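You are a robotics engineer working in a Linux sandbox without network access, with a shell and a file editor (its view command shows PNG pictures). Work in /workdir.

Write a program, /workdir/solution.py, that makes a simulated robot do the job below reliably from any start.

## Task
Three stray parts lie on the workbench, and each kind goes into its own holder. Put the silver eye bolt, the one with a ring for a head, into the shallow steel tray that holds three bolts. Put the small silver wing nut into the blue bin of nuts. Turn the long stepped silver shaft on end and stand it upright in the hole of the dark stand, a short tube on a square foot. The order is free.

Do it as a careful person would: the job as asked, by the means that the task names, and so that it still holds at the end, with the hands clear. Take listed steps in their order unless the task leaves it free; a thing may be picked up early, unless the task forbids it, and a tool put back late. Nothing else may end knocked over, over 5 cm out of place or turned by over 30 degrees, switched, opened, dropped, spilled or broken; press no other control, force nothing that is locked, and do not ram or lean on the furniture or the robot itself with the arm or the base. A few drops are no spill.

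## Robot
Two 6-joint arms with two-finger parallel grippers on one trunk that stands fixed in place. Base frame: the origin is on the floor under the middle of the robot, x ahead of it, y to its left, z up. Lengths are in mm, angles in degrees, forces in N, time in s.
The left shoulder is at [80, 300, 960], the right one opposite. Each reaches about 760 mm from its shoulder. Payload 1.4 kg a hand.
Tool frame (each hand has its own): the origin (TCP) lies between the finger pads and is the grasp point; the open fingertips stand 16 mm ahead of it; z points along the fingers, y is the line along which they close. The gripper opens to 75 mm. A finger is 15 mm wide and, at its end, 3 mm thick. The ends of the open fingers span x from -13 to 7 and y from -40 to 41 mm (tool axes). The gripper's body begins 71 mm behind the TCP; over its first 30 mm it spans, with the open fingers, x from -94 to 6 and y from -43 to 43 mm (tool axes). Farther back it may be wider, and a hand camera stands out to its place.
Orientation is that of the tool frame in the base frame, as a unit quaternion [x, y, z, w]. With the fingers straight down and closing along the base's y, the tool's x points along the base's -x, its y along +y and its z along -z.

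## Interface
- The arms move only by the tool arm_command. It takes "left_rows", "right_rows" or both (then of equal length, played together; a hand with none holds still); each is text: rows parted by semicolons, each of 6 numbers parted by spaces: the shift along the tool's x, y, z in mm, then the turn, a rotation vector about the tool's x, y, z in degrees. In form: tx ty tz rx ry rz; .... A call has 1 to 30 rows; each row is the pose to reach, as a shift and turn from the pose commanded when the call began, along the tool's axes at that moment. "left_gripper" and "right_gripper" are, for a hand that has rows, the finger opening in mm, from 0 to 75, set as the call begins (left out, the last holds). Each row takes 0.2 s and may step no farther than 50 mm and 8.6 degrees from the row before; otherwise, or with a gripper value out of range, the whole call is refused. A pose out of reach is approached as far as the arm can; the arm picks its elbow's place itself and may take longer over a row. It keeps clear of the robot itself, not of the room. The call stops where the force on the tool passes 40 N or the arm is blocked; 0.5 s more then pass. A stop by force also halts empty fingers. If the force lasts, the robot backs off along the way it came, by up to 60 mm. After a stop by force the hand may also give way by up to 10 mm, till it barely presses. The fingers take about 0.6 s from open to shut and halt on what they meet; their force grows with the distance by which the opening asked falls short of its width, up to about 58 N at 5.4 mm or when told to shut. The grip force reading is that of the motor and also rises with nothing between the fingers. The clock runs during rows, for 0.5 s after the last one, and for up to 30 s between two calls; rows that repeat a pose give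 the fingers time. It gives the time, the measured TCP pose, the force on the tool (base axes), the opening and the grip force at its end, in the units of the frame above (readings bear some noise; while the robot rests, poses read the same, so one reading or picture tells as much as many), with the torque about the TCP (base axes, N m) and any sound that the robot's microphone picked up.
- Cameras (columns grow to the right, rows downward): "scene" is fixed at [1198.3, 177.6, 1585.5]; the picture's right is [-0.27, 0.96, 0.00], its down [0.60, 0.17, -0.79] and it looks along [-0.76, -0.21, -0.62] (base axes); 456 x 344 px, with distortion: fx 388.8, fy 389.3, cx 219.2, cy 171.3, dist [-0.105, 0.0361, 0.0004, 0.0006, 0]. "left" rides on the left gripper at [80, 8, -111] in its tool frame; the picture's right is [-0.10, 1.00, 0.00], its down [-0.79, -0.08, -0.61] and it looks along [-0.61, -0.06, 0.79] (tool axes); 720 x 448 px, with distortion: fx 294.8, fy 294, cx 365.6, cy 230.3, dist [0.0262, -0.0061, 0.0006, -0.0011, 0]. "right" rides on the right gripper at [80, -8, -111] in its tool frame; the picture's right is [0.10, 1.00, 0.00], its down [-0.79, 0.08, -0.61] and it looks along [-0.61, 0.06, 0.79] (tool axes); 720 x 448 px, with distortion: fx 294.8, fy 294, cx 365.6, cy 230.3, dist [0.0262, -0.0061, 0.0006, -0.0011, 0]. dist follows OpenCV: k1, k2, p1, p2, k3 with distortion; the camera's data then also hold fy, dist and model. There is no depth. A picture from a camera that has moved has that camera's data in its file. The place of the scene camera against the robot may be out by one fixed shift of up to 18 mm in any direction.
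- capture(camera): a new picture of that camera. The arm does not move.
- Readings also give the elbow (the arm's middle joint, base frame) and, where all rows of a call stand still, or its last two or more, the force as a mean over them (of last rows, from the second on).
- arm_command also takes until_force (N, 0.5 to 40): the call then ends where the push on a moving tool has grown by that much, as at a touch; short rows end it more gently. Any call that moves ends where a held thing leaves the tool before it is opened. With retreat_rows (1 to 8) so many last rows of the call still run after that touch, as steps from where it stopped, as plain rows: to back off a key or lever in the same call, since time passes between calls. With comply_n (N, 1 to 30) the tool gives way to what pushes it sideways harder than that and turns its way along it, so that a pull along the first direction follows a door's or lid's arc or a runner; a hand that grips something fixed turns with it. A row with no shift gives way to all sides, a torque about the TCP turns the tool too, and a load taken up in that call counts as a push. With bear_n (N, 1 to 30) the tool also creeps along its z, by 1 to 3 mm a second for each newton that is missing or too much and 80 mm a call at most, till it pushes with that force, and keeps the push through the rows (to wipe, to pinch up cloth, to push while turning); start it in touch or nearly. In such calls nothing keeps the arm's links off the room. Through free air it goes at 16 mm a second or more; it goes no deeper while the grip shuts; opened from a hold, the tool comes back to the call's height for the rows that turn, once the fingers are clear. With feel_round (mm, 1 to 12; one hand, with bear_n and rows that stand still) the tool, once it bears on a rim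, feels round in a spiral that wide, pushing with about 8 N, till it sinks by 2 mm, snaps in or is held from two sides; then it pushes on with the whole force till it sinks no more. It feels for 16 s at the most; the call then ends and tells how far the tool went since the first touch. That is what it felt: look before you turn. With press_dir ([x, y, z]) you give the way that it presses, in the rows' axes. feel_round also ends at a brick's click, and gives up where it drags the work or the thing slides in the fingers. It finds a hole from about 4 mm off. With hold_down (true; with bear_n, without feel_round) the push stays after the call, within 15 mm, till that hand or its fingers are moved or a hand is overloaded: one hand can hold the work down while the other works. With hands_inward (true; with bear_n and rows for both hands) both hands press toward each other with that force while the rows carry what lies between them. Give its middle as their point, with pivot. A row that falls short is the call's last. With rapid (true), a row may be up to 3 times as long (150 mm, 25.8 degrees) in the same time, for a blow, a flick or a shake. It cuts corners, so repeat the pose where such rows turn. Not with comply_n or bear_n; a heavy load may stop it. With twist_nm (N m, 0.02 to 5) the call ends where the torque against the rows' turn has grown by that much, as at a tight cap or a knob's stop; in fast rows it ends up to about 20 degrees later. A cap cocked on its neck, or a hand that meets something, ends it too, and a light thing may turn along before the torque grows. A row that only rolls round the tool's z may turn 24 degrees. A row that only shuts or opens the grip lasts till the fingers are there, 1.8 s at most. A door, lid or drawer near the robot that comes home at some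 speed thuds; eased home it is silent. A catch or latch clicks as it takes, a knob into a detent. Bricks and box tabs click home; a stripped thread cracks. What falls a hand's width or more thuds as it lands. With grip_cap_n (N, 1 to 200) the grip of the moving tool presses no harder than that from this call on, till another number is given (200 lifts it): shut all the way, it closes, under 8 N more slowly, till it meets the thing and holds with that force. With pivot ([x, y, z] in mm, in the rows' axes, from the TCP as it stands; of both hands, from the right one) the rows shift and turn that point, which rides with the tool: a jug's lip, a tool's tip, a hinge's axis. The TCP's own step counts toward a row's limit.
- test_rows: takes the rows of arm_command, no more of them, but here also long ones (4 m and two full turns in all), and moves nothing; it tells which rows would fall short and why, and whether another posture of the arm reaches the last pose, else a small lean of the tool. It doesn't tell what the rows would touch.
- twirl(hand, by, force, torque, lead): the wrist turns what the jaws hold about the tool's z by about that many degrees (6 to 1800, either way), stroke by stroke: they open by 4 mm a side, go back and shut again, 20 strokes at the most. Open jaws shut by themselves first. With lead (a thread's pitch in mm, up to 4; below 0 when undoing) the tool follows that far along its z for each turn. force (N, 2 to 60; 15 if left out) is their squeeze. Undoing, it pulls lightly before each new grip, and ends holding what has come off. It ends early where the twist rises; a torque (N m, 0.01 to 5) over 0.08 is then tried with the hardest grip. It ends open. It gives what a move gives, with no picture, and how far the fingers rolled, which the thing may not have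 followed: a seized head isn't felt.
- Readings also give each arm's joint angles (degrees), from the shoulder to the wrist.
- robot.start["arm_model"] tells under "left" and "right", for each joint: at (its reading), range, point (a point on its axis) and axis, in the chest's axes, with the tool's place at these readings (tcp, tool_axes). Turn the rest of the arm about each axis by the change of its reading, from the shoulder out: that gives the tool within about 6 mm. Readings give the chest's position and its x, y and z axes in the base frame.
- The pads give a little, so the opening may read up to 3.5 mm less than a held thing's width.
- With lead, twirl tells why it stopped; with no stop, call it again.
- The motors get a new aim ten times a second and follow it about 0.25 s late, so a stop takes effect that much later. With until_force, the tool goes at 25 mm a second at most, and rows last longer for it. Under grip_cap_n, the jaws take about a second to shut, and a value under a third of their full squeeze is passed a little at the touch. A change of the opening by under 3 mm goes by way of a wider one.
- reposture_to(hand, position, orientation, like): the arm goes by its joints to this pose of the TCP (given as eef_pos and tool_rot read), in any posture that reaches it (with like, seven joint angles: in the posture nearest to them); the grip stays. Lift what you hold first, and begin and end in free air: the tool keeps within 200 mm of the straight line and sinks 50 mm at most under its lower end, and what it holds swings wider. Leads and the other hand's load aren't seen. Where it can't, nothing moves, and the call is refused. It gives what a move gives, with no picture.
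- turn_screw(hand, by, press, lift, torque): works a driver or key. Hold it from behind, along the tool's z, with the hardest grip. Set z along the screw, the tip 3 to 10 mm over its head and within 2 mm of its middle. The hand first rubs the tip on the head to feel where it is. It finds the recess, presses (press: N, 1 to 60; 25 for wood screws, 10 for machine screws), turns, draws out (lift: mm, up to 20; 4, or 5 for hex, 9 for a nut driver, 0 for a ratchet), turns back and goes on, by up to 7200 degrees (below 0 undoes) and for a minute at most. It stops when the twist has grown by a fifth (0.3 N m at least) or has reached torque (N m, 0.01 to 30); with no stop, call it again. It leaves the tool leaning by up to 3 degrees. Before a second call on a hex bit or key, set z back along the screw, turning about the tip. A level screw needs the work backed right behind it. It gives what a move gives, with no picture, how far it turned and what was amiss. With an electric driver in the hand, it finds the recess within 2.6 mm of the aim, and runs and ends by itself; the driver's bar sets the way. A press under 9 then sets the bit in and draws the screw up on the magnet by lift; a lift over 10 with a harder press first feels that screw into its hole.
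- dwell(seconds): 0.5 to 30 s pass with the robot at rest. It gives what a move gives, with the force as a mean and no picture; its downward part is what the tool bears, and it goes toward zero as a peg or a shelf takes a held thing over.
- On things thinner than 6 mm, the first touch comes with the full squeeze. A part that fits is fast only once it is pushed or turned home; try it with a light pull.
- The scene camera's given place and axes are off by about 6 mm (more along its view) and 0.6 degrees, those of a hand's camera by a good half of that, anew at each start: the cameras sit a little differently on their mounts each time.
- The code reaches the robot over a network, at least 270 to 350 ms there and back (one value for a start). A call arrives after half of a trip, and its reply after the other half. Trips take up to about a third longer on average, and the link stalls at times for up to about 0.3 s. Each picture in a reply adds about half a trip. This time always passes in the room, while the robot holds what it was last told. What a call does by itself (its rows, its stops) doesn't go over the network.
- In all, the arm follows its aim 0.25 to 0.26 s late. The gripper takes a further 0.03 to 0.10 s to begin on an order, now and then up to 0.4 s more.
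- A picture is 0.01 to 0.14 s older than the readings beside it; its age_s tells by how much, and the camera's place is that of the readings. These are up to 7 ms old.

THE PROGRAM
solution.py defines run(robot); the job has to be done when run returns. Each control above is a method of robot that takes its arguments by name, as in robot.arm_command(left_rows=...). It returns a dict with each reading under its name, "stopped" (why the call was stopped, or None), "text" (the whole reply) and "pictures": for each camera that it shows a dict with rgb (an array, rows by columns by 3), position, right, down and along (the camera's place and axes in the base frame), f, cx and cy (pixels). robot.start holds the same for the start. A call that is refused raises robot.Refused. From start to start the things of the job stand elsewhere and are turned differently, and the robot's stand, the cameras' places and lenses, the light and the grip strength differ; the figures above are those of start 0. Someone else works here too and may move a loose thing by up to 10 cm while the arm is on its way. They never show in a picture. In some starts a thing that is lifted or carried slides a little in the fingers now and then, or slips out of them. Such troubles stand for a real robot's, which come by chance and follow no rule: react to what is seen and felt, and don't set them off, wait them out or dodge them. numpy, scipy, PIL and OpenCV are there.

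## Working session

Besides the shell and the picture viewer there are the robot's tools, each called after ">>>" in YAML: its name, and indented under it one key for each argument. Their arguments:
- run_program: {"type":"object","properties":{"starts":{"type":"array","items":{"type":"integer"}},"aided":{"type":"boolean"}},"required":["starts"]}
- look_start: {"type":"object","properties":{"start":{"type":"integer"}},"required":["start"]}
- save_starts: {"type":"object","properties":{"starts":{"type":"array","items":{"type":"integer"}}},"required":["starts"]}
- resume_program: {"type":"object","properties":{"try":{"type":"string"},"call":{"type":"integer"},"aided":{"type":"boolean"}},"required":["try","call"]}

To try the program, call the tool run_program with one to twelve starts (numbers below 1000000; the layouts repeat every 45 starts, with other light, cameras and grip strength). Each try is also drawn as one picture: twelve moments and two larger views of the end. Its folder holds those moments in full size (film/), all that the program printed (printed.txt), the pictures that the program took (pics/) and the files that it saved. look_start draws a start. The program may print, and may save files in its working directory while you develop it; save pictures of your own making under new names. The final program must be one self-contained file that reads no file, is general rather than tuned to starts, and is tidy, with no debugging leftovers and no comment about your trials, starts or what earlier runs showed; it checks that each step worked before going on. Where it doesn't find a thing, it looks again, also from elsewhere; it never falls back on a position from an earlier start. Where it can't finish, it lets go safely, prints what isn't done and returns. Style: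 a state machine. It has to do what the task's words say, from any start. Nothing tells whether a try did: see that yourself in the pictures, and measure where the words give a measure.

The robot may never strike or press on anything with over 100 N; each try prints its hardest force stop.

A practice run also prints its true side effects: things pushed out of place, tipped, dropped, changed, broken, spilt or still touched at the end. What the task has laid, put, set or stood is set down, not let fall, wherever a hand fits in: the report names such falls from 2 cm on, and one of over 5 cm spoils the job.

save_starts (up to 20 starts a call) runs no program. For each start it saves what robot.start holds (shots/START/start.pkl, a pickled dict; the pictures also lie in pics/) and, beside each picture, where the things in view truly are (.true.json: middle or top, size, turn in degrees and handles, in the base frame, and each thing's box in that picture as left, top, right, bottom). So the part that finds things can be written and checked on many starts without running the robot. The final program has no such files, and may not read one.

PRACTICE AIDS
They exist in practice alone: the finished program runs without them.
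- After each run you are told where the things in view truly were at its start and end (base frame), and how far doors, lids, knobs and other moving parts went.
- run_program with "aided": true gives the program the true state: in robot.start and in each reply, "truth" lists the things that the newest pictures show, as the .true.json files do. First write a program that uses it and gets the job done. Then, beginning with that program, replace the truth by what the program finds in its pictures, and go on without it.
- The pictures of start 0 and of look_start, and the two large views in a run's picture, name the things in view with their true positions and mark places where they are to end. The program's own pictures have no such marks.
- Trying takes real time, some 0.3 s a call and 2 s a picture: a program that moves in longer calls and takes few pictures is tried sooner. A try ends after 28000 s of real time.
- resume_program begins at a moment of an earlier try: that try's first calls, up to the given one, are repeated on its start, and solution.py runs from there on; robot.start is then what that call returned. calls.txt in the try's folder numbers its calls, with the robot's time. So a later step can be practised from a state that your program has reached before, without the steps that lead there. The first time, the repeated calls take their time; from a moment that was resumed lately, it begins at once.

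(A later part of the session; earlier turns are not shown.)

```bash
cd /workdir && cat src/65_world.py src/40_things.py
```

```text
# ---------------------------------------------------------------- what is where

SHAPES = {"bin": [BIN], "stand": [STAND], "tray": [TRAY], "shaft": [SHAFT], "eye bolt": [BOLT], "wing nut": [NUT, TOPPLED_NUT]}
NEARBY = 220


def apart(first, second):
    """How far two fits of a thing differ, in mm; a turn counts by what it shifts halfway to the thing's end."""
    turned = abs((first.pose.yaw - second.pose.yaw + 45) % 90 - 45)
    return length(first.centre - second.centre) + 0.5 * first.shape.reach * np.radians(turned)


class World:
    """Takes the pictures and keeps track of the things in them."""

    def __init__(self, robot, hands):
        self.robot, self.hands = robot, hands
        picture = robot.start["pictures"]["scene"]
        scene = View(picture, camera_frame(picture), robot_balls=[hand.balls for hand in hands])
        self.calibration = Calibration([hand.arm for hand in hands], scene)
        self.things, self.inside = {}, {"tray": [], "bin": []}
        self.lost, self.found_in = {}, {}
        self.views, self.bench = [], None

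    def look(self, hand=None, calibrate=True):
        """A new picture from a hand or else from the scene camera."""
        name = hand.side if hand else "scene"
        picture = self.robot.capture(camera=name)["pictures"][name]
        balls = [each.balls for each in self.hands]
        if hand:
            view = View(picture, hand.tool @ hand.arm.seat(), hand.arm, hand.q, balls)
            if calibrate:
                self.calibration.add(view, hand.width > OPEN - 1)
        else:
            view = View(picture, self.calibration.scene.camera, robot_balls=balls)
        self.views.append(view)
        for old in self.views:
            if not old.tied:
                old.camera = old.arm.true_tool(old.q) @ old.arm.seat() if old.arm else self.calibration.scene.camera
        return view

    def keep(self, name, thing):
        """Notes a thing's place, and the scene camera's last picture to compare later ones with."""
        self.things[name] = thing
        self.found_in[name] = [view for view in self.views if view.arm is None][-1]
        self.lost.pop(name, None)

    def lose(self, name):
        """Forgets a thing's place, but not how high it reaches."""
        middles, radii = self.things.pop(name, Thing(SHAPES[name][0], on_bench(0, 0, 0))).balls
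        self.lost[name] = (middles[:, 2] + radii).max()

    def others(self, name):
        return [thing for key, thing in self.things.items() if key != name]

    def obstacles(self, without=None, moved=None):
        """All things with what lies in them, one left out by name or one at another place."""
        things = {**self.things, **({moved.shape.name: moved} if moved else {})}
        inside = [thing.at(things[box].pose) for box in self.inside if box in things for thing in self.inside[box]]
        return [thing for name, thing in things.items() if name != without] + inside

    def search(self, name, views, around=None):
        """Looks for a thing in these views, around a place or all over the bench; True if it is found."""
        area = SEARCHED if around is None else np.repeat(around[:2], 2) + (-NEARBY, NEARBY, -NEARBY, NEARBY)
        thing = find(SHAPES[name], views, self.others(name), area, self.bench)
        log("search", name, thing)
        if thing is not None:
            self.keep(name, thing)
        return thing is not None

    def refit(self, name, *more):
        thing = self.things[name]
        views = sorted({*thing.views, *more}, key=lambda view: length(view.camera.origin - thing.centre))
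        self.things[name] = fit(thing, views[:5], self.others(name), (1, 2))

    def confirm(self, name, view):
        """Whether a hand's view shows a thing at its known place; None if it does not show that place."""
        if contour(self.things[name], view, self.others(name))[2] < 0.4:
            return None
        self.refit(name)
        known = self.things[name]
        seen = max((fit(known, [view], self.others(name), stages) for stages in ((0, 1, 2), (1, 2))), key=lambda seen: seen.match)
        log("confirm", name, known, seen, apart(known, seen))
        if seen.match < 0.8 * known.shape.least_match or apart(known, seen) > 6:
            return False
        self.refit(name, view)
        return True

    def unmoved(self, name, view):
        """Whether a view of the scene camera shows a holder just as the one in which it was found; None if it is hidden."""
        before, now = (fit(self.things[name], [each], self.others(name)) for each in (self.found_in[name], view))
        log("unmoved", name, before, now, apart(before, now))
        return now.match > 0.6 * before.match and apart(before, now) < 8 if before.views and now.views else None

    def in_place(self, name, view):
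        """Whether a thing is where it was, going by a hand's view or, for a holder, the scene camera; None if it is hidden."""
        verdict = self.unmoved(name, self.look()) if name in HOLDERS.values() else None
        return self.confirm(name, view) if verdict is None else verdict

    def lies_in(self, name, box, views, spot):
        """Whether the views show a part in a box, apart from what lay there before; away from its spot it must show better."""
        seen = fit(self.things[box], views, self.others(box), (1, 2))
        before = [thing.at(seen.pose) for thing in self.inside[box]]
        found = [thing for shape in SHAPES[name] for thing in scan(shape, seen, views, 5)
                 if all(length(thing.centre - other.centre) > 9 for other in before)]
        log("lies in", spot, *found[:4])
        return any(thing.match > np.interp(length((thing.centre - spot)[:2]), (15, 50), (0.2, 0.27)) for thing in found)

    def list_contents(self, name):
        box = self.things[name]
        self.inside[name] = [thing.at(box.pose.inverse()) for thing in contents(box, box.views)]
# ---------------------------------------------------------------- finding things

SEARCHED = (430, 920, -500, 420)
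BLURS = (3.5, 1.6, 0.7)


@dataclass(eq=False)
class Thing:
    shape: Shape
    pose: Frame
    match: float = 0.0
    views: tuple = ()

    @property
    def centre(self):
        return self.pose.place(np.array([self.shape.centre], float))[..., 0, :]

    @property
    def balls(self):
        return self.pose.place(self.shape.balls[:, :3]), self.shape.balls[:, 3]

    def at(self, frame):
        """The thing, whose pose is given in a frame, in the base frame."""
        return Thing(self.shape, frame @ self.pose)

    def distance(self, points):
        return self.shape.distance((points - self.pose.origin[..., None, :]) @ self.pose.axes)

    def beside(self, points):
        """Signed distance of points from the thing as seen from above."""
        return self.distance(points * (1, 1, 0) + (0, 0, BENCH + self.shape.levels[0][1]))

    def hides(self, points, eye):
        return self.shape.hides(*((place - self.pose.origin) @ self.pose.axes for place in (points, eye)))


@lru_cache(maxsize=10)
def materials(view):
    """For each pixel: how unlike the bench it is, and how like each colour of the things."""
    colour = np.log(blur(view.rgb.astype(np.float32), 0.7) + 8)
    tone = np.dstack([colour.mean(-1), colour[..., 0] - colour[..., 2], np.ones(view.wood.shape, np.float32)])
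    known = cv2.resize(tone * view.wood[..., None], None, fx=0.25, fy=0.25, interpolation=cv2.INTER_AREA)
    bench = cv2.resize(blur(known, 7) + 1e-3 * known.mean((0, 1)) + 1e-9, tuple(view.size))
    darker, cooler = (bench[..., i] / bench[..., 2] - tone[..., i] for i in (0, 1))
    glare = cv2.morphologyEx((view.rgb.min(-1) > 215).astype(np.uint8), cv2.MORPH_OPEN, np.ones((7, 7), np.uint8))
    strange = np.clip(np.hypot(darker / 0.4, cooler / 0.2) * 1.5 - 0.5, 0, 1) * (1 - glare)
    strange = cv2.morphologyEx(strange, cv2.MORPH_CLOSE, np.ones((3, 3), np.uint8))
    blue = np.clip((-tone[..., 1] - 0.25) / 0.2, 0, 1)
    grey = (1 - blue) * np.clip((0.2 + cooler) / 0.15, 0, 1)
    images = {"strange": strange, "blue": blue, "steel": grey * np.clip((1.9 - darker) / 0.5, 0, 1),
              "dark": grey * np.clip((darker - 0.5) / 0.3, 0, 1)}
    return {name: (1 + 254 * image).astype(np.uint8) * (view.depth == 255) for name, image in images.items()}


@lru_cache(maxsize=10)
def edge_fields(view):
    """The picture's edges as unit vectors of twice their normal's angle, for each of BLURS."""
    colour = np.log(blur(view.rgb.astype(np.float32), 0.7) + 12)
    tone = np.dstack([colour.mean(-1), colour[..., 0] - colour[..., 2]])
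    across, down = cv2.Sobel(tone, -1, 1, 0, scale=1 / 8), cv2.Sobel(tone, -1, 0, 1, scale=1 / 8)
    field = np.dstack([(across ** 2 - down ** 2).sum(-1), (2 * across * down).sum(-1)])
    field /= cv2.dilate(length(field), np.ones((3, 3), np.uint8))[..., None] + 0.04 ** 2
    return [(np.tanh(blur(field, sigma) * max(1, 0.7 * sigma)) * 127).astype(np.int8) for sigma in BLURS]


def contour(thing, view, others=()):
    """The points of a thing's outline that a view sees, in the thing's frame; their normals; the share seen."""
    eye = (view.camera.origin - thing.pose.origin) @ thing.pose.axes
    places, along, radius = np.split(thing.shape.outline, [3, 6], 1)
    normal = np.cross(along, places - eye)
    points = places + normal / length(normal)[:, None] * radius
    facing = ~thing.shape.hides(points, eye)
    points, along = points[facing], along[facing]
    placed = thing.pose.place(points)
    shown = view.shows(placed)
    for other in others:
        shown &= ~other.hides(placed, view.camera.origin)
    step = view.project(thing.pose.place(points + along)[shown]) - view.project(placed[shown])
    angle = 2 * np.arctan2(step[:, 0], -step[:, 1])
    return points[shown], np.stack([np.cos(angle), np.sin(angle)], -1) * length(step)[:, None], shown.mean()


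def slide(pose, change):
    """A pose moved in the plane of the bench by x, y and yaw."""
    return Frame(pose.origin + change * (1, 1, 0), turn(2, change[..., 2]) @ pose.axes)


def fit(thing, views, others=(), stages=(0, 1, 2), move=slide, spread=None):
    """Moves a thing till its outline lies on the edges in the views; its match tells how well it does."""
    views = tuple(view for view in views if contour(thing, view, others)[2] > 0.3)
    spread = np.array([6, 6, 480 / max(thing.shape.reach, 30)] if spread is None else spread)
    count = len(spread)
    for stage in stages:
        probes = move(thing.pose, np.vstack([np.zeros(count), np.eye(count)]))
        terms = []
        for view in views:
            points, normals = contour(thing, view, others)[:2]
            pixels = view.project(probes.place(points)).astype(np.float32).reshape(count + 1, -1)
            if len(points) > 5:
                field = edge_fields(view)[stage].astype(np.float32)
                terms.append((field, pixels[0], pixels[1:] - pixels[0], normals.ravel().astype(np.float32) / 127))
        if not terms:
            return Thing(thing.shape, thing.pose)
        sizes = np.array([length(term[3].reshape(-1, 2)).sum() * 127 for term in terms])

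        def responses(changes):
            return np.array([
                cv2.remap(field, (start + changes.astype(np.float32) @ slope).reshape(len(changes), -1, 2), None,
                          cv2.INTER_LINEAR).reshape(len(changes), -1) @ normals for field, start, slope, normals in terms])

        def cost(changes):
            return 0.002 * ((changes / spread) ** 2).sum(-1) - responses(changes).sum(0) / sizes.sum()

        tries = np.stack(table(*[np.linspace(-1, 1, 5 if count == 3 else 3)] * count), -1) * spread / 2.5 ** stage
        change = evolve(cost, tries, spread / 2.5 ** stage / 2, count, 4, 15)[0]
        match = np.sort(responses(change[None])[:, 0] / sizes)[-thing.shape.witnesses:].mean()
        thing = Thing(thing.shape, move(thing.pose, change), float(match), views)
    return thing


def leant(pose, change):
    """The shaft's pose, shifted along its own axes and leant about its foot, around its y and z."""
    turned = spin(np.concatenate([0 * change[..., :1], change[..., 3:]], -1))
    return pose @ SHAFT_FOOT @ Frame(change[..., :3], turned) @ SHAFT_FOOT.inverse()


def fit_upright(shaft, views):
    """Fits the upright shaft, which can turn between the pads but hardly lean across them."""
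    return fit(shaft, views, (), (0, 1, 2), leant, (5, 5, 5, 2, 0.5))


def fit_held(held, tool, views):
    """The best match for the upright shaft, which may have turned between the pads and slid along its axis."""
    def slip(pose, change):
        x, z, angle = np.moveaxis(change, -1, 0)
        return tool @ Frame(np.stack([x, 0 * x, z], -1), turn(1, angle)) @ tool.inverse() @ pose

    starts = [Thing(SHAFT, slip(tool @ held.pose, np.array([0, 0, angle]))) for angle in range(-40, 41, 10)]
    found = sorted((fit(shaft, views, (), (0, 1), slip, (4, 8, 6)) for shaft in starts), key=lambda shaft: -shaft.match)
    found = [fit_upright(Thing(SHAFT, shaft.pose @ Frame((along, 0, 0))), views)
             for shaft in found[:2] for along in range(-27, 46, 9)]
    log("held", *[f"{shaft.match:.2f}/{(shaft.centre - held.at(tool).centre)[2]:.0f}" for shaft in found])
    return max(found, key=lambda shaft: shaft.match - length(shaft.centre - held.at(tool).centre) / 1000)


def anchored(view, thing):
    """A copy of a view whose camera is moved so that it sees a thing exactly at its known place."""
    view = copy.copy(view)
    view.camera = thing.pose @ fit(thing, [view], (), (1, 2)).pose.inverse() @ view.camera
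    return view


def candidates(shape, views, others, area, count=16):
    """Places where no view sees wood through a thing but some do around it, each with its score."""
    step = 3.0 if shape.reach > 60 else 2.0
    reach = np.arange(-int(shape.reach / step) - 5, int(shape.reach / step) + 6) * step
    yaws = np.arange(0, shape.period, np.clip(600 / shape.reach, 6, 20))
    points = bench_grid(area, step)
    score = np.zeros((len(yaws),) + points.shape[:2], np.float32)
    for level, section in shape.levels:
        points[..., 2] = BENCH + level
        strange, colour = (np.array([view.sample(materials(view)[name], points) for view in views])
                           for name in ("strange", shape.colour))
        solid = (strange.sum(0, np.float32) / 255 / np.maximum((strange > 0).sum(0, np.float32), 1)) ** 2
        free = np.ones_like(solid)
        for other in others:
            free *= other.beside(points) > 3
        body, around = solid * colour.max(0) / 255 * free, solid * free
        for sheet, yaw in zip(score, yaws):
            x, y = np.meshgrid(reach, reach, indexing="ij")
            gap = shape.distance(np.stack([x, y, np.full_like(x, section)], -1) @ turn(2, yaw))
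            inside, band = gap <= 0, (gap > 2) & (gap < 9)
            sheet += cv2.filter2D(body, -1, inside / inside.sum(), borderType=cv2.BORDER_CONSTANT)
            sheet -= cv2.filter2D(around, -1, band / band.sum())
    found = []
    for _ in range(count):
        k, i, j = np.unravel_index(score.argmax(), score.shape)
        if score[k, i, j] < 0.15 * len(shape.levels):
            break
        found.append((Thing(shape, on_bench(*points[i, j, :2], yaws[k])), score[k, i, j] / len(shape.levels)))
        alike = abs((yaws - yaws[k] + shape.period / 2) % shape.period - shape.period / 2) < 25
        near = int(max(8, shape.reach / 5) / step)
        score[alike, max(i - near, 0):i + near + 1, max(j - near, 0):j + near + 1] = 0
    return found


def find(shapes, views, others, area, bench=None):
    """The best match for a thing in an area, seen twice, clear of the others and on the bench if that is known; or None."""
    def ranked(found):
        found = [(thing, score) for thing, score in found
                 if len(thing.views) > 1 and all(np.mean(other.beside(thing.balls[0]) < 0) < 0.15 for other in others)
                 and (bench is None or bench.margin(thing.centre[None, None]) > 0)]
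        return sorted(found, key=lambda pair: -pair[0].match - 0.3 * pair[1])

    found = ranked((fit(thing, views, (), (0, 1)), score)
                   for shape in shapes for thing, score in candidates(shape, views, others, area))
    found = ranked((fit(thing, views, others, (1, 2)), score) for thing, score in found[:4])
    log("found", *[value for pair in found[:2] for value in pair])
    return next((thing for thing, score in found if thing.match - thing.shape.least_match > 0.3 * max(0.7 - score, 0)), None)


def scan(shape, box, views, count):
    """The best matches for a shape on the floor of the tray or bin, found by trying it all over."""
    x, y = table(*[np.arange(11 - half, half - 9, 3) for half in box.shape.floor[:2]])
    yaws = np.arange(0, shape.period, np.clip(450 / shape.reach, 10, 20))
    poses = box.pose @ Frame(np.c_[x, y, x * 0 + box.shape.floor[2]], turn(2, yaws)[:, None])
    middles = Thing(shape, poses[0]).centre
    views = [view for view in views if view.arm is not None]
    score, weight = np.zeros(poses.origin.shape[:2]), 0.3
    for view in views:
        seen = view.shows(middles) & ~box.hides(middles, view.camera.origin)
        if seen.any():
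            field = edge_fields(view)[1].astype(np.float32) / 127
            seen = seen * 250 / length(view.camera.origin - box.pose.origin)
            weight += seen
            typical = np.flatnonzero(seen)[length(middles[seen > 0] - middles[seen > 0].mean(0)).argmin()]
            for sheet, row in zip(score, poses):
                points, normals = contour(Thing(shape, row[typical]), view)[:2]
                if len(points) > 5:
                    sheet += (view.sample(field, row.place(points)) * normals).sum((1, 2)) / length(normals).sum() * seen

    def within_walls(pose, play):
        places, radii = Thing(shape, box.pose.inverse() @ pose).balls
        return (abs(places[..., :2]) + radii[:, None] < box.shape.floor[:2] + play).all((-1, -2))

    score *= within_walls(poses, 1.5) / weight
    found = []
    while len(found) < count and score.max() > 0.05:
        best = np.unravel_index(score.argmax(), score.shape)
        found.append(fit(Thing(shape, poses[best]), views, [box], (1, 2)))
        score[:, Thing(shape, poses[best]).distance(middles) < 9] = 0
    return sorted((thing for thing in found if within_walls(thing.pose, 2.5)), key=lambda thing: -thing.match)


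def contents(box, views):
    shape, most = CONTENTS[box.shape]
    return [thing for thing in scan(shape, box, views, most + 3)[:most] if thing.match > shape.least_match]


class Bench:
    """How far each place is from the bench's edge and from things of no known shape."""

    STEP = 4

    def __init__(self, views, things):
        points = bench_grid(SEARCHED, self.STEP)
        strange = np.array([view.sample(materials(view)["strange"], points) for view in views])
        for image, view in zip(strange, views):
            for thing in things:
                image[thing.hides(points, view.camera.origin)] = 0
        free = ((strange > 0) & (strange < 128)).sum(0) >= np.maximum(0.4 * (strange > 0).sum(0), 1)
        for thing in things:
            free |= thing.beside(points) < 14
        free = cv2.morphologyEx(free.astype(np.uint8), cv2.MORPH_CLOSE, np.ones((5, 5), np.uint8))
        free = cv2.copyMakeBorder(free, 1, 1, 1, 1, cv2.BORDER_CONSTANT, value=0)
        inner, outer = (cv2.distanceTransform(mask, cv2.DIST_L2, 5) for mask in (free, 1 - free))
        self.room = (inner - outer) * self.STEP

    def margin(self, points):
        cells = ((points[..., 1::-1] - SEARCHED[2::-2]) / self.STEP + 1).astype(np.float32)
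        return cv2.remap(self.room, cells, None, cv2.INTER_LINEAR, borderMode=cv2.BORDER_REPLICATE)
```

```bash
cd /workdir && W=200 dev/lg 021_start31 | sed -n '/STATE plan eye bolt/,/STATE look_for/p' | head -90; cat dev/verdict.py; cat dev/tail.py
```

```text
> STATE plan eye bolt
#23 capture scene cpu 82.9
> unmoved tray <626.4 254.7 860 y-1 m0.38 v1> <626.4 254.5 860 y-0 m0.38 v1> 0.59
> unmoved bin <647.7 -154.7 860 y149 m0.52 v1> <647.8 -154.8 860 y149 m0.52 v1> 0.24
> unmoved stand <782.6 101.1 860 y6 m0.42 v1> <782.5 101.0 860 y6 m0.42 v1> 0.23
> direct left [17.7 9.1 21.4 0. 0. 39.9 -6.8 61.1 32.9 -16.9 -1. ] 1.61
> STATE approach eye bolt
> route [0. 0. 0. 0. 0. 0. 0. 0. 0. 0. 0. 0.] [40. 60.3 269.2] [40. 62.1 509. ] [40. 60.3 269.2]
> route [0. 0. 0. 0. 0. 0. 0. 0. 0. 0. 0. 0.] [40. 60.3 269.2] [40. 62.1 509. ] [40. 60.3 269.2]
#24 l n 16 {'g': 75.0} cpu 35.4 pos [501.6, 44.0, 947.3] w 74.9 0.1
#25 capture left
> confirm eye bolt <494.6 63.4 864 y-88 m0.40 v5> <496.8 64.0 864 y-88 m0.38 v1> 2.44
> STATE grasp eye bolt
#26 l n 2 {'g': 40.0} cpu 11.2 pos [502.7, 42.5, 948.0] w 40.0 0.1
#27 l n 5 pos [505.3, 37.5, 918.7] w 40.0 0.1
#28 l n 3 pos [504.5, 33.6, 898.6] w 40.0 0.1
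#29 l n 2 pos [504.5, 33.5, 898.6] w 40.0 0.0
> near [-0.2 -0.3 0.5 0.1 0.3 0. ]
#30 l n 5 pos [505.4, 29.4, 886.9] w 40.0 0.1
> touch 2 2.60 [-0.7 1.4 -4.8 0.3 0.6 0.2]
#31 l n 3 pos [505.2, 29.7, 883.4] w 39.9 0.1
> touch 7 -0.87 [-0.5 1.1 -6.3 0.2 0.5 0.1]
#32 l n 5 {'g': 0.0} pos [503.2, 28.8, 883.1] w 6.2 49.7 |bolt 492 53 864 y-79 t0
> width 6.20
> STATE lift eye bolt
#33 l n 10 pos [500.4, 34.0, 942.9] w 0.1 38.2 stopped in row 10 (left hand): the held thing left the tool; the commanded pose is now the measured one |bolt 488 50 864 y-79 t0
> STATE recover eye bolt
#34 p pos [499.8, 34.0, 942.4] w 0.1 38.9
#35 repos r n 1 pos [382.0, -331.4, 1085.1] w 75.1 0.0
#36 l n 5 {'g': 15.1} pos [500.2, 33.8, 943.9] w 15.1 0.1
#37 l n 9 pos [497.3, 44.0, 1006.1] w 15.1 0.0
> STATE look_for eye bolt
> STATE plan eye bolt
#44 capture scene cpu 2.0
> unmoved tray <624.4 255.0 860 y-0 m0.38 v1> <624.3 255.1 860 y-0 m0.38 v1> 0.08
> unmoved bin <646.5 -154.4 860 y150 m0.52 v1> <646.7 -154.2 860 y149 m0.50 v1> 0.62
> unmoved stand <780.5 102.2 860 y6 m0.42 v1> <780.6 102.2 860 y7 m0.42 v1> 0.21
> direct left [9.8 3. 25.8 0. 0. 39.9 -6.8 60.2 38.9 -19.1 -0.4] 1.83
> STATE approach eye bolt
> route [0. 0. 0. 0. 0. 0. 0. 0. 0. 0. 0. 0.] [40. 62.1 291.2] [40. 62.1 291.2] [40. 62.1 509. ]
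> route [0. 0. 0. 0. 0. 0. 0. 0. 0. 0. 0. 0.] [40. 62.1 291.2] [40. 62.1 291.2] [40. 62.1 509. ]
#45 r n 25 {'g': 75.0} cpu 24.4 pos [383.3, -328.8, 1084.7] w 75.1 0.0
> route [0. 0. 0. 0. 0. 0. 0. 0. 0. 0. 0. 0.] [40. 60.4 280. ] [40. 62.1 509. ] [40. 60.4 280. ]
> route [0. 0. 0. 0. 0. 0. 0. 0. 0. 0. 0. 0.] [40. 60.4 280. ] [40. 62.1 509. ] [40. 60.4 280. ]
#46 l n 15 {'g': 75.0} cpu 1.2 pos [495.9, 47.8, 946.5] w 75.0 0.1
#47 capture left
> confirm eye bolt <486.7 59.3 864 y-79 m0.39 v3> <486.5 59.7 864 y-86 m0.36 v1> 3.23
> STATE grasp eye bolt
#48 l n 2 {'g': 40.0} cpu 11.2 pos [495.9, 47.7, 946.2] w 39.9 0.2
#49 l n 5 pos [498.5, 41.5, 922.0] w 39.9 0.2
#50 l n 3 pos [497.5, 38.9, 900.9] w 39.9 0.0
#51 l n 2 pos [497.5, 38.7, 900.4] w 39.9 0.0
> near [0.5 -0.5 -0.6 0.1 0.2 -0.1]
#52 l n 5 pos [498.9, 35.3, 883.2] w 39.9 0.1
> touch 2 -1.72 [-0.2 0. -0.3 0.2 0.2 0.1]
#53 l n 5 {'g': 0.0} pos [497.6, 34.7, 883.7] w 6.3 49.9 |bolt 488 50 864 y-76 t1
> width 6.30
> STATE lift eye bolt
#54 l n 9 pos [492.7, 44.1, 926.9] w 6.3 50.0 |bolt 481 56 907 y-77 t3
> STATE carry eye bolt
> place [39.9 -6.8 62. 34.7 -15.9 -1.3] 1.27
> route [0. 0. 0. 0. 0. 0. 0. -4. 0. 0. 0. 0.] [30.2 53. 279.8] [40. 59.9 279.8] [30.2 53. 443.2]
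> route [0. 0. 0. 0. 0. 0. 0. -4. 0. 0. 0. 0.] [30.2 53. 279.8] [40. 59.9 279.8] [30.2 53. 443.2]
#55 l n 28 cpu 7.8 pos [529.5, 94.5, 947.5] w 0.0 38.5 heard: thud stopped in row 9 (left hand): the held thing left the tool; the commanded pose is now the measured one |bolt 670 225 10 y-19 t122
> STATE recover eye bolt
#56 p pos [529.1, 94.2, 945.7] w 0.0 38.5 |bolt 673 233 4 y-23 t180
#57 repos r n 1 pos [382.8, -328.5, 1084.4] w 75.1 0.1
#58 l n 5 {'g': 15.0} pos [529.2, 95.2, 946.1] w 15.0 0.0
#59 l n 9 pos [519.2, 102.8, 1018.9] w 15.0 0.0
> STATE look_for eye bolt
import sys,re,glob,os,numpy as np
for d in sorted(glob.glob('/workdir/runs/%s*'%sys.argv[1]),key=lambda d:int(d.split('start')[-1])):
    L=open(d+'/calls.log').read(); last={}
    for m in re.finditer(r'\|(\w+) (-?\d+) (-?\d+) (-?\d+) y(-?\d+) t(-?\d+)',L): last[m[1]]=np.array(m.groups()[1:],float)
    def local(a,b):
        if a not in last or b not in last: return None
        v=last[a][:2]-last[b][:2]; t=np.radians(last[b][3]); return (round(v[0]*np.cos(t)+v[1]*np.sin(t)),round(-v[0]*np.sin(t)+v[1]*np.cos(t)),int(last[a][2]))
    b,n,s=local('bolt','tray'),local('nut','bin'),local('shaft','stand')
    ok=[b and abs(b[0])<75 and abs(b[1])<50 and b[2]<885, n and abs(n[0])<74 and abs(n[1])<116 and n[2]<890, s and abs(s[0])<4 and abs(s[1])<4 and s[2]<966] if last else ['?']
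    c=lambda k:len(re.findall('> STATE '+k,L))
    print(os.path.basename(d)[4:],'OK' if all(ok) else 'FAIL',b,n,s,'calls',L.count('\n#'),*[f'{k}:{c(k)}' for k,u in(('grasp',4),('look_for',0),('recover',0),('sight',1),('insert',1),('put_back',0)) if c(k)>u],'search:%d'%(len(re.findall('> search',L))-6),'drops',re.findall(r'> drop (-?\d+)',L),'CAP'*('> CAP' in L),'TRACE'*('Traceback' in L))


import sys, os, io, pickle, traceback; sys.path.insert(0,'/workdir/dev')
from proxy import Proxy
CONFIG={}; exec(open('/workdir/dev/config.py').read(),CONFIG)
def show(a):
    if isinstance(a,Thing): return f"<{a.centre[0]:.1f} {a.centre[1]:.1f} {a.centre[2]:.0f} y{a.pose.yaw:.0f} m{a.match:.2f} v{len(a.views)}>"
    if isinstance(a,(float,np.floating)): return f"{a:.2f}"
    return a
def named():
    G=globals(); d={k:v for k,v in G.items() if isinstance(v,(Shape,Pinch)) or (isinstance(v,type) and v.__module__==Job.__module__)}
    d.update({'P:'+k:v for k,v in PINCHES.items()}); d['PROXY']=PROXY; return d
def checkpoint(job,state):
    ids={id(v):k for k,v in named().items()}; os.makedirs('ck',exist_ok=True)
    big={id(getattr(v,a)):a for v in job.world.views+job.world.calibration.views for a in ('rgb','depth','wood')}
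    class P(pickle.Pickler):
        def persistent_id(s,o):
            if id(o) in big:
                f=os.path.abspath(f'ck/a{id(o)}.npz')
                if not os.path.exists(f): np.savez_compressed(f,o)
                return f
            return ids.get(id(o))
    with open(f'ck/{PROXY.count():03d}_{state}.pkl','wb') as f: P(f).dump((job,state))
def restore(path):
    d=named()
    class U(pickle.Unpickler):
        def persistent_load(s,k): return np.load(k)['arr_0'] if k.startswith('/') else d[k]
    return U(open(path,'rb')).load()
def log(*a):
    PROXY.note('>',*map(show,a))
    if a[0]=='STATE':
        if PROXY.count()>CONFIG.get('CAP',420): PROXY.note('> CAP'); raise KeyboardInterrupt
        if a[1]==CONFIG.get('STOP') and PROXY.count()>PROXY.base: raise KeyboardInterrupt
        if a[1] not in('survey','rise'): checkpoint(JOB,a[1])
    if 'hook' in CONFIG: CONFIG['hook'](globals(),*a)
def run(robot):
    global PROXY,JOB
    PROXY=Proxy(robot)
    try:
        if CONFIG.get('RESUME'):
            PROXY.base=int(os.path.basename(CONFIG['RESUME'])[:3]); JOB,state=restore(CONFIG['RESUME']); JOB.rise=getattr(JOB,CONFIG.get('STATE') or state)
            for h in JOB.hands: h.reply=robot.start
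        else:
            JOB=Job(PROXY)
            if CONFIG.get('ORDER'): JOB.waiting=list(CONFIG['ORDER'])
        if 'before' in CONFIG: CONFIG['before'](globals())
        JOB.run()
    except KeyboardInterrupt: pass
    except Exception: PROXY.note(traceback.format_exc()); raise
    finally: PROXY.save()
```

View /workdir/runs/021_start31/film.png

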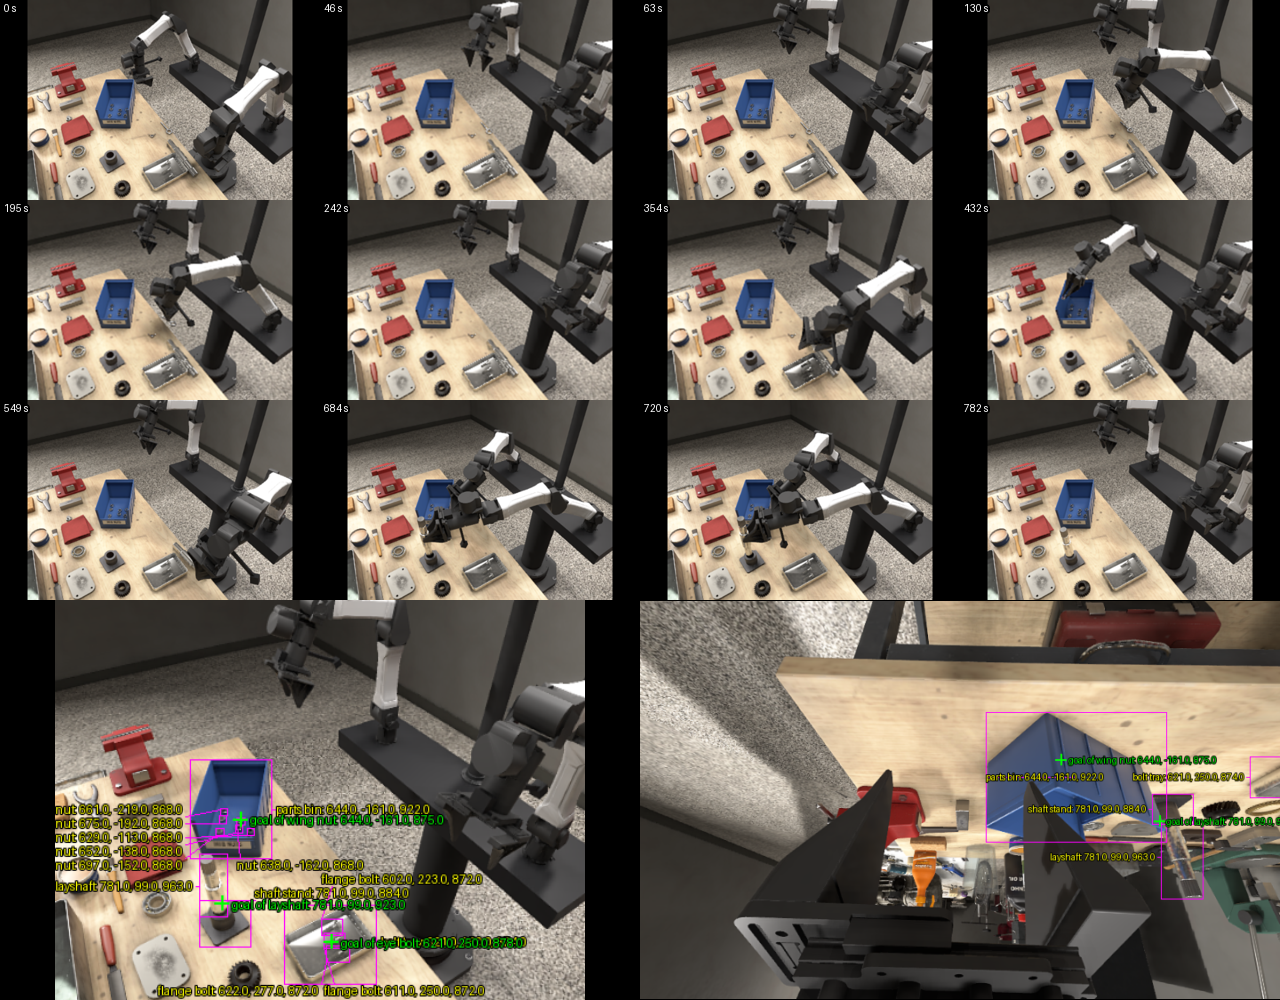

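```bash
cd /workdir && grep -E "^#(32|33|34|53|54|55|56) " runs/021_start31/calls.log | cut -c1-330; sed -n '30,36p;52,58p' runs/021_start31/calls.txt | cut -c1-600; ls runs/021_start31 runs/021_start31/film; cat dev/proxy.py; grep -l "left the tool" runs/*/calls.log
```

```text
#32 arm_c l n 5 {'left_gripper': 0.0} t 119.9 cpu 0.0 pos [503.2, 28.8, 883.1] F [1.8, 0.1, 2.0] w 6.2 49.7 |bolt 492 53 864 y-79 t0
#33 arm_c l n 10 {} t 122.8 cpu 0.1 pos [500.4, 34.0, 942.9] F [2.3, -1.9, 1.8] w 0.1 38.2 stopped in row 10 (left hand): the held thing left the tool; the commanded pose is now the measured one |bolt 488 50 864 y-79 t0
#34 repos l n 1 {} t 123.8 cpu 0.0 pos [499.8, 34.0, 942.4] F [-3.6, 1.6, -1.6] w 0.1 38.9
#53 arm_c l n 5 {'left_gripper': 0.0} t 191.9 cpu 0.0 pos [497.6, 34.7, 883.7] F [-4.3, 2.4, 0.3] w 6.3 49.9 |bolt 488 50 864 y-76 t1
#54 arm_c l n 9 {} t 194.7 cpu 0.1 pos [492.7, 44.1, 926.9] F [0.7, 0.2, -2.9] w 6.3 50.0 |bolt 481 56 907 y-77 t3
#55 arm_c l n 28 {} t 199.7 cpu 7.8 pos [529.5, 94.5, 947.5] F [2.0, -1.5, -0.2] w 0.0 38.5 heard: thud stopped in row 9 (left hand): the held thing left the tool; the commanded pose is now the measured one |bolt 670 225 10 y-19 t122
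#56 repos l n 1 {} t 200.8 cpu 0.0 pos [529.1, 94.2, 945.7] F [-3.6, 2.1, -1.3] w 0.0 38.5 |bolt 673 233 4 y-23 t180
30 116.3 s arm_command
31 117.8 s arm_command
32 119.9 s arm_command
33 122.8 s arm_command
34 123.8 s reposture_to
35 124.9 s reposture_to
36 127.0 s arm_command
52 189.8 s arm_command
53 191.9 s arm_command
54 194.7 s arm_command
55 199.7 s arm_command
56 200.8 s reposture_to
57 201.9 s reposture_to
58 203.9 s arm_command
runs/021_start31:
calls.log
calls.txt
ck
film
film.png
log.pkl
pics
printed.txt
solution.py

runs/021_start31/film:
00_0s.png
01_46s.png
02_63s.png
03_130s.png
04_195s.png
05_242s.png
06_354s.png
07_432s.png
08_549s.png
09_684s.png
10_720s.png
11_782s.png
import pickle,time,sys,numpy as np
class Proxy:
    def __init__(s,robot):
        s.r=robot; s.start=robot.start; s.Refused=robot.Refused; s.LOG=[('start',{},robot.start)]; s.f=open('calls.log','w'); s.t=time.time(); s.base=0; s.known={}
    def count(s): return s.base+len(s.LOG)-1
    def note(s,*a):
        with np.printoptions(precision=1,suppress=True,linewidth=200): print(*a,file=s.f,flush=True)
    def __getattr__(s,name):
        def call(**k):
            t=time.time()
            try: r=getattr(s.r,name)(**k)
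            except s.Refused as e: s.note(name,'REFUSED',e); raise
            s.LOG.append((name,k,dict(r)))
            h='left' if ('left_rows' in k or k.get('hand')=='left') else 'right'
            if name=='capture': s.note(f'#{s.count()}',name,k['camera'],f'cpu {t-s.t:.1f}',*s.truth(r))
            else:
                extra=[l for l in r['text'].split('\n') if not l.startswith(('time','left_','right_','chest','left joints','right joints'))]
                s.note(f'#{s.count()}',name[:5],h[0],'n',k.get(h+'_rows','').count(';')+1,{a:b for a,b in k.items() if 'rows' not in a and a not in('orientation','like','position','hand')},'t',r.get('time'),f'cpu {t-s.t:.1f}','pos',r.get(h+'_eef_pos'),'F',r.get(h+'_wrist_force'),'w',r.get(h+'_gripper_width'),r.get(h+'_grasp_force'),*extra,*s.truth(r))
            s.t=time.time()
            return r
        return call
    def truth(s,r):
        T=r.get('truth') or []; T=T.get('things',[]) if isinstance(T,dict) else T; out=[]
        for t in T:
            if t['name'] in ('layshaft','shaft stand','eye bolt','wing nut','bolt tray','parts bin'):
                d='|'+t['name'].split()[-1].replace('layshaft','shaft')+' '+' '.join(f'{v:.0f}' for v in t['centre'])+f" y{t['yaw']:.0f} t{t['tilt']:.0f}"
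                if s.known.get(t['name'])!=d: out.append(d); s.known[t['name']]=d
        return out
    def save(s): pickle.dump(s.LOG,open('log.pkl','wb'))
runs/015_start19/calls.log
runs/019_start15/calls.log
runs/020_start20/calls.log
runs/021_start31/calls.log
```

```bash
cd /workdir && for f in $(grep -l "left the tool" runs/*/calls.log); do echo "== $f"; grep -B3 -A1 "left the tool" $f | grep "^#" | sed -E 's/ F \[[^]]*\]//; s/; the commanded pose is now the measured one//; s/ +/ /g' | cut -c1-260; done
```

```text
== runs/015_start19/calls.log
#30 arm_c l n 5 {'left_gripper': 0.0} t 104.1 cpu 0.0 pos [590.9, 120.4, 876.9] w 6.6 54.0 |bolt 592 119 864 y-62 t1
#31 arm_c l n 9 {} t 107.2 cpu 0.0 pos [585.3, 132.0, 921.5] w 0.1 41.3 stopped in row 9 (left hand): the held thing left the tool |bolt 592 114 864 y-67 t0
== runs/019_start15/calls.log
#58 arm_c l n 27 {} t 213.2 cpu 2.2 pos [602.6, 94.1, 951.8] w 0.0 43.4 stopped in row 18 (left hand): the held thing left the tool |bolt 615 62 864 y-25 t0 |nut 589 30 870 y-40 t0 |shaft 529 130 876 y-90 t90
== runs/020_start20/calls.log
#32 arm_c l n 9 {} t 138.4 cpu 0.0 pos [539.6, 111.5, 921.2] w 0.4 41.5 |bolt 520 109 864 y1 t0
#33 repos l n 1 {} t 139.5 cpu 0.0 pos [539.3, 112.0, 919.7] w 0.4 41.3 stopped (left hand): the held thing left the tool
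#51 arm_c l n 5 {'left_gripper': 0.0} t 202.0 cpu 0.0 pos [528.1, 113.0, 875.0] w 6.2 54.9 |bolt 522 106 864 y42 t0
#52 arm_c l n 9 {} t 204.8 cpu 0.1 pos [521.4, 109.1, 920.2] w 0.0 42.5 stopped in row 9 (left hand): the held thing left the tool |bolt 521 109 864 y42 t0 |shaft 529 230 876 y-90 t90
== runs/021_start31/calls.log
#32 arm_c l n 5 {'left_gripper': 0.0} t 119.9 cpu 0.0 pos [503.2, 28.8, 883.1] w 6.2 49.7 |bolt 492 53 864 y-79 t0
#33 arm_c l n 10 {} t 122.8 cpu 0.1 pos [500.4, 34.0, 942.9] w 0.1 38.2 stopped in row 10 (left hand): the held thing left the tool |bolt 488 50 864 y-79 t0
#55 arm_c l n 28 {} t 199.7 cpu 7.8 pos [529.5, 94.5, 947.5] w 0.0 38.5 heard: thud stopped in row 9 (left hand): the held thing left the tool |bolt 670 225 10 y-19 t122
```

```bash
cd /workdir && cat dev/data.py dev/plans.py; ls runs/021_start30/ck/*.pkl
```

```text
import sys,pickle,json,os,glob,time; sys.path.insert(0,'/workdir/dev')
from core import *
np.set_printoptions(precision=1,suppress=True,linewidth=200)
NAMES={'eye bolt':'bolt','wing nut':'nut','layshaft':'shaft','bolt tray':'tray','parts bin':'bin','shaft stand':'stand'}
def truth(n,all=False):
    out={}; rest=[]
    for f in sorted(glob.glob(f'/workdir/shots/{n%45}/pics/*.true.json')):
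        for t in json.load(open(f))['things']:
            if t['name'] in NAMES: out[NAMES[t['name']]]=(*t['centre'][:2],t['yaw'])
            else: rest.append(t)
    if 'shaft' in out: out['shaft']=(out['shaft'][0],out['shaft'][1],-90)
    return (out,rest) if all else out
def survey(run,upto=None,verbose=False):
    L=pickle.load(open(f'/workdir/runs/{run}/log.pkl','rb')); st=L[0][2]
    arms={s:Arm(st,s) for s in SIDES}; pic=st['pictures']['scene']; cal=Calibration(arms.values(),View(pic,camera_frame(pic))); last=st; views=[cal.scene]
    for n,k,r in L[1:upto]:
        if n!='capture':
            if 'left_eef_pos' in r: last=r
            continue
        c=k['camera']
        if c=='scene': views.append(View(r['pictures'][c],cal.scene.camera)); continue
        a=arms[c]; q=a.joints(a.read(last)); v=View(r['pictures'][c],a.true_tool(q)@a.seat(),a,q); t=time.time(); cal.add(v,last[c+'_gripper_width']>74); views.append(v)
        if verbose: print(c,v.tied,round(time.time()-t,1))
    for v in views:
        if v.arm is None: v.camera=cal.scene.camera
        elif not v.tied: v.camera=v.arm.true_tool(v.q)@v.arm.seat()
    return cal,views
def cached(run):
    f=f'/tmp/cache_{run}.pkl'
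    if not os.path.exists(f):
        cal,views=survey(run); pickle.dump([(v.arm.side if v.arm else 'scene',dict(rgb=v.rgb,f=v.focal[0],fy=v.focal[1],cx=v.middle[0],cy=v.middle[1],dist=v.lens),v.camera.origin.copy(),v.camera.axes.copy(),v.tied,v.arm,v.q) for v in views],open(f,'wb'))
    out=[]
    for s,p,o,a,t,arm,q in pickle.load(open(f,'rb')):
        v=View(p,Frame(o,a),arm,q,[arm.balls(Frame(o,a)@arm.seat().inverse(),75)] if arm else []); v.tied=t; v.name=s; out.append(v)
    return out
def crop(v,point,mm,px=200,img=None,marks=()):
    """upright, look-at crop"""
    z=np.array(point)-v.camera.origin; d=length(z); z=z/d; x=np.cross(z,UP); x/=length(x); y=np.cross(z,x)
    g=(np.arange(px)-px/2+.5)*mm/px; P=point+g[None,:,None]*x+g[:,None,None]*y
    im=cv2.remap(v.rgb if img is None else img,v.project(P).astype(np.float32),None,cv2.INTER_CUBIC); im=np.ascontiguousarray(im[...,::-1])
    for pts,col in marks:
        r=np.reshape(pts,(-1,3))-v.camera.origin; u=np.c_[r@x,r@y]/(r@z)[:,None]*d*px/mm+px/2
        for a,b in u: cv2.circle(im,(int(a),int(b)),1 if px>250 else 0,col,-1)
    return im
def sees(v,p):
    u=v.project(np.array(p,float)); return 5<u[0]<v.size[0]-5 and 5<u[1]<(v.size[1]-5 if v.arm is None else 300)
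def grid(ims,cols,out='/tmp/m.png'):
    ims=list(ims)
    while len(ims)%cols: ims.append(ims[0]*0)
    cv2.imwrite(out,np.vstack([np.hstack(ims[i:i+cols]) for i in range(0,len(ims),cols)]))
SH=dict(bin=BIN,stand=STAND,tray=TRAY,shaft=SHAFT,bolt=BOLT,nut=NUT)
def found(n): return {k:Thing(s,Frame(*p)) for (k,s),p in zip(SH.items(),pickle.load(open('/tmp/found.pkl','rb'))[n])}
def world(n):
    tr,rest=truth(n,True); T={SH[k].name:Thing(SH[k],on_bench(*tr[k])) for k in SH if k in tr}
    t=T['tray'].pose.origin; T['shaft']=Thing(SHAFT,on_bench(t[0]-91,t[1]-20,-90))
    C=[Thing(FLANGE_BOLT,on_bench(t[0]+a,t[1]+b,0,2)) for a,b in((-19,-27),(-9,0),(1,27))]
    rng=np.random.default_rng(n)
    C+=[Thing(HEX_NUT,T['bin'].pose@Frame((x+rng.uniform(-6,6),y+rng.uniform(-6,6),4))) for x,y in [(a,b) for a in(-45,0,45) for b in(-80,-45,-10)]+[(-45,25)]]
    st=pickle.load(open(f'/workdir/shots/{n}/start.pkl','rb'))
    return T,C,{s:Arm(st,s) for s in SIDES}
def ck(run,pat='*_choose',idx=0):
    import core
    f=sorted(glob.glob(f'/workdir/runs/{run}/ck/{pat}.pkl'))[idx]; d=dict(vars(core)); d.update({'P:'+k:v for k,v in PINCHES.items()}); d['PROXY']=None
    class U(pickle.Unpickler):
        def persistent_load(s,k): return np.load(k)['arr_0'] if k.startswith('/') else d[k]
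    return U(open(f,'rb')).load()[0]
def sh(a): return 'None' if a is None else f"<{a.centre[0]:.1f} {a.centre[1]:.1f} y{a.pose.yaw:.0f} m{a.match:.2f} v{len(a.views)}>"
from data import *
import core
core.log=lambda *a: print('  ',*a) if a[0]!='route' else None
for r in sys.argv[1:]:
    j=ck(r,'*_plan',0); t=time.time(); m=j.direct_move(); print(r,m.hand.side,m.choice,m.cost)
    m=j.shift_move(m); print('   ->',m.to_holder,m.pinch.opening,m.pinch.site.yaw,m.choice,m.cost,f'{time.time()-t:.0f}s',flush=True)
runs/021_start30/ck/022_choose.pkl
runs/021_start30/ck/022_plan.pkl
runs/021_start30/ck/023_approach.pkl
runs/021_start30/ck/025_grasp.pkl
runs/021_start30/ck/032_lift.pkl
runs/021_start30/ck/033_set_aside.pkl
runs/021_start30/ck/038_let_lie.pkl
runs/021_start30/ck/046_plan.pkl
runs/021_start30/ck/047_approach.pkl
runs/021_start30/ck/049_grasp.pkl
runs/021_start30/ck/056_lift.pkl
runs/021_start30/ck/057_carry.pkl
runs/021_start30/ck/060_lay.pkl
runs/021_start30/ck/072_check_box.pkl
runs/021_start30/ck/074_choose.pkl
runs/021_start30/ck/074_plan.pkl
runs/021_start30/ck/075_choose.pkl
runs/021_start30/ck/075_plan.pkl
runs/021_start30/ck/076_approach.pkl
runs/021_start30/ck/078_grasp.pkl
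runs/021_start30/ck/085_drag.pkl
runs/021_start30/ck/089_let_lie.pkl
runs/021_start30/ck/097_plan.pkl
runs/021_start30/ck/098_approach.pkl
runs/021_start30/ck/100_grasp.pkl
runs/021_start30/ck/106_lift.pkl
runs/021_start30/ck/108_raise_shaft.pkl
runs/021_start30/ck/136_sight.pkl
runs/021_start30/ck/141_align.pkl
runs/021_start30/ck/148_insert.pkl
runs/021_start30/ck/161_stand.pkl
runs/021_start30/ck/166_check_stand.pkl
runs/021_start30/ck/170_choose.pkl
runs/021_start30/ck/170_plan.pkl
runs/021_start30/ck/171_choose.pkl
runs/021_start30/ck/171_finish.pkl
```

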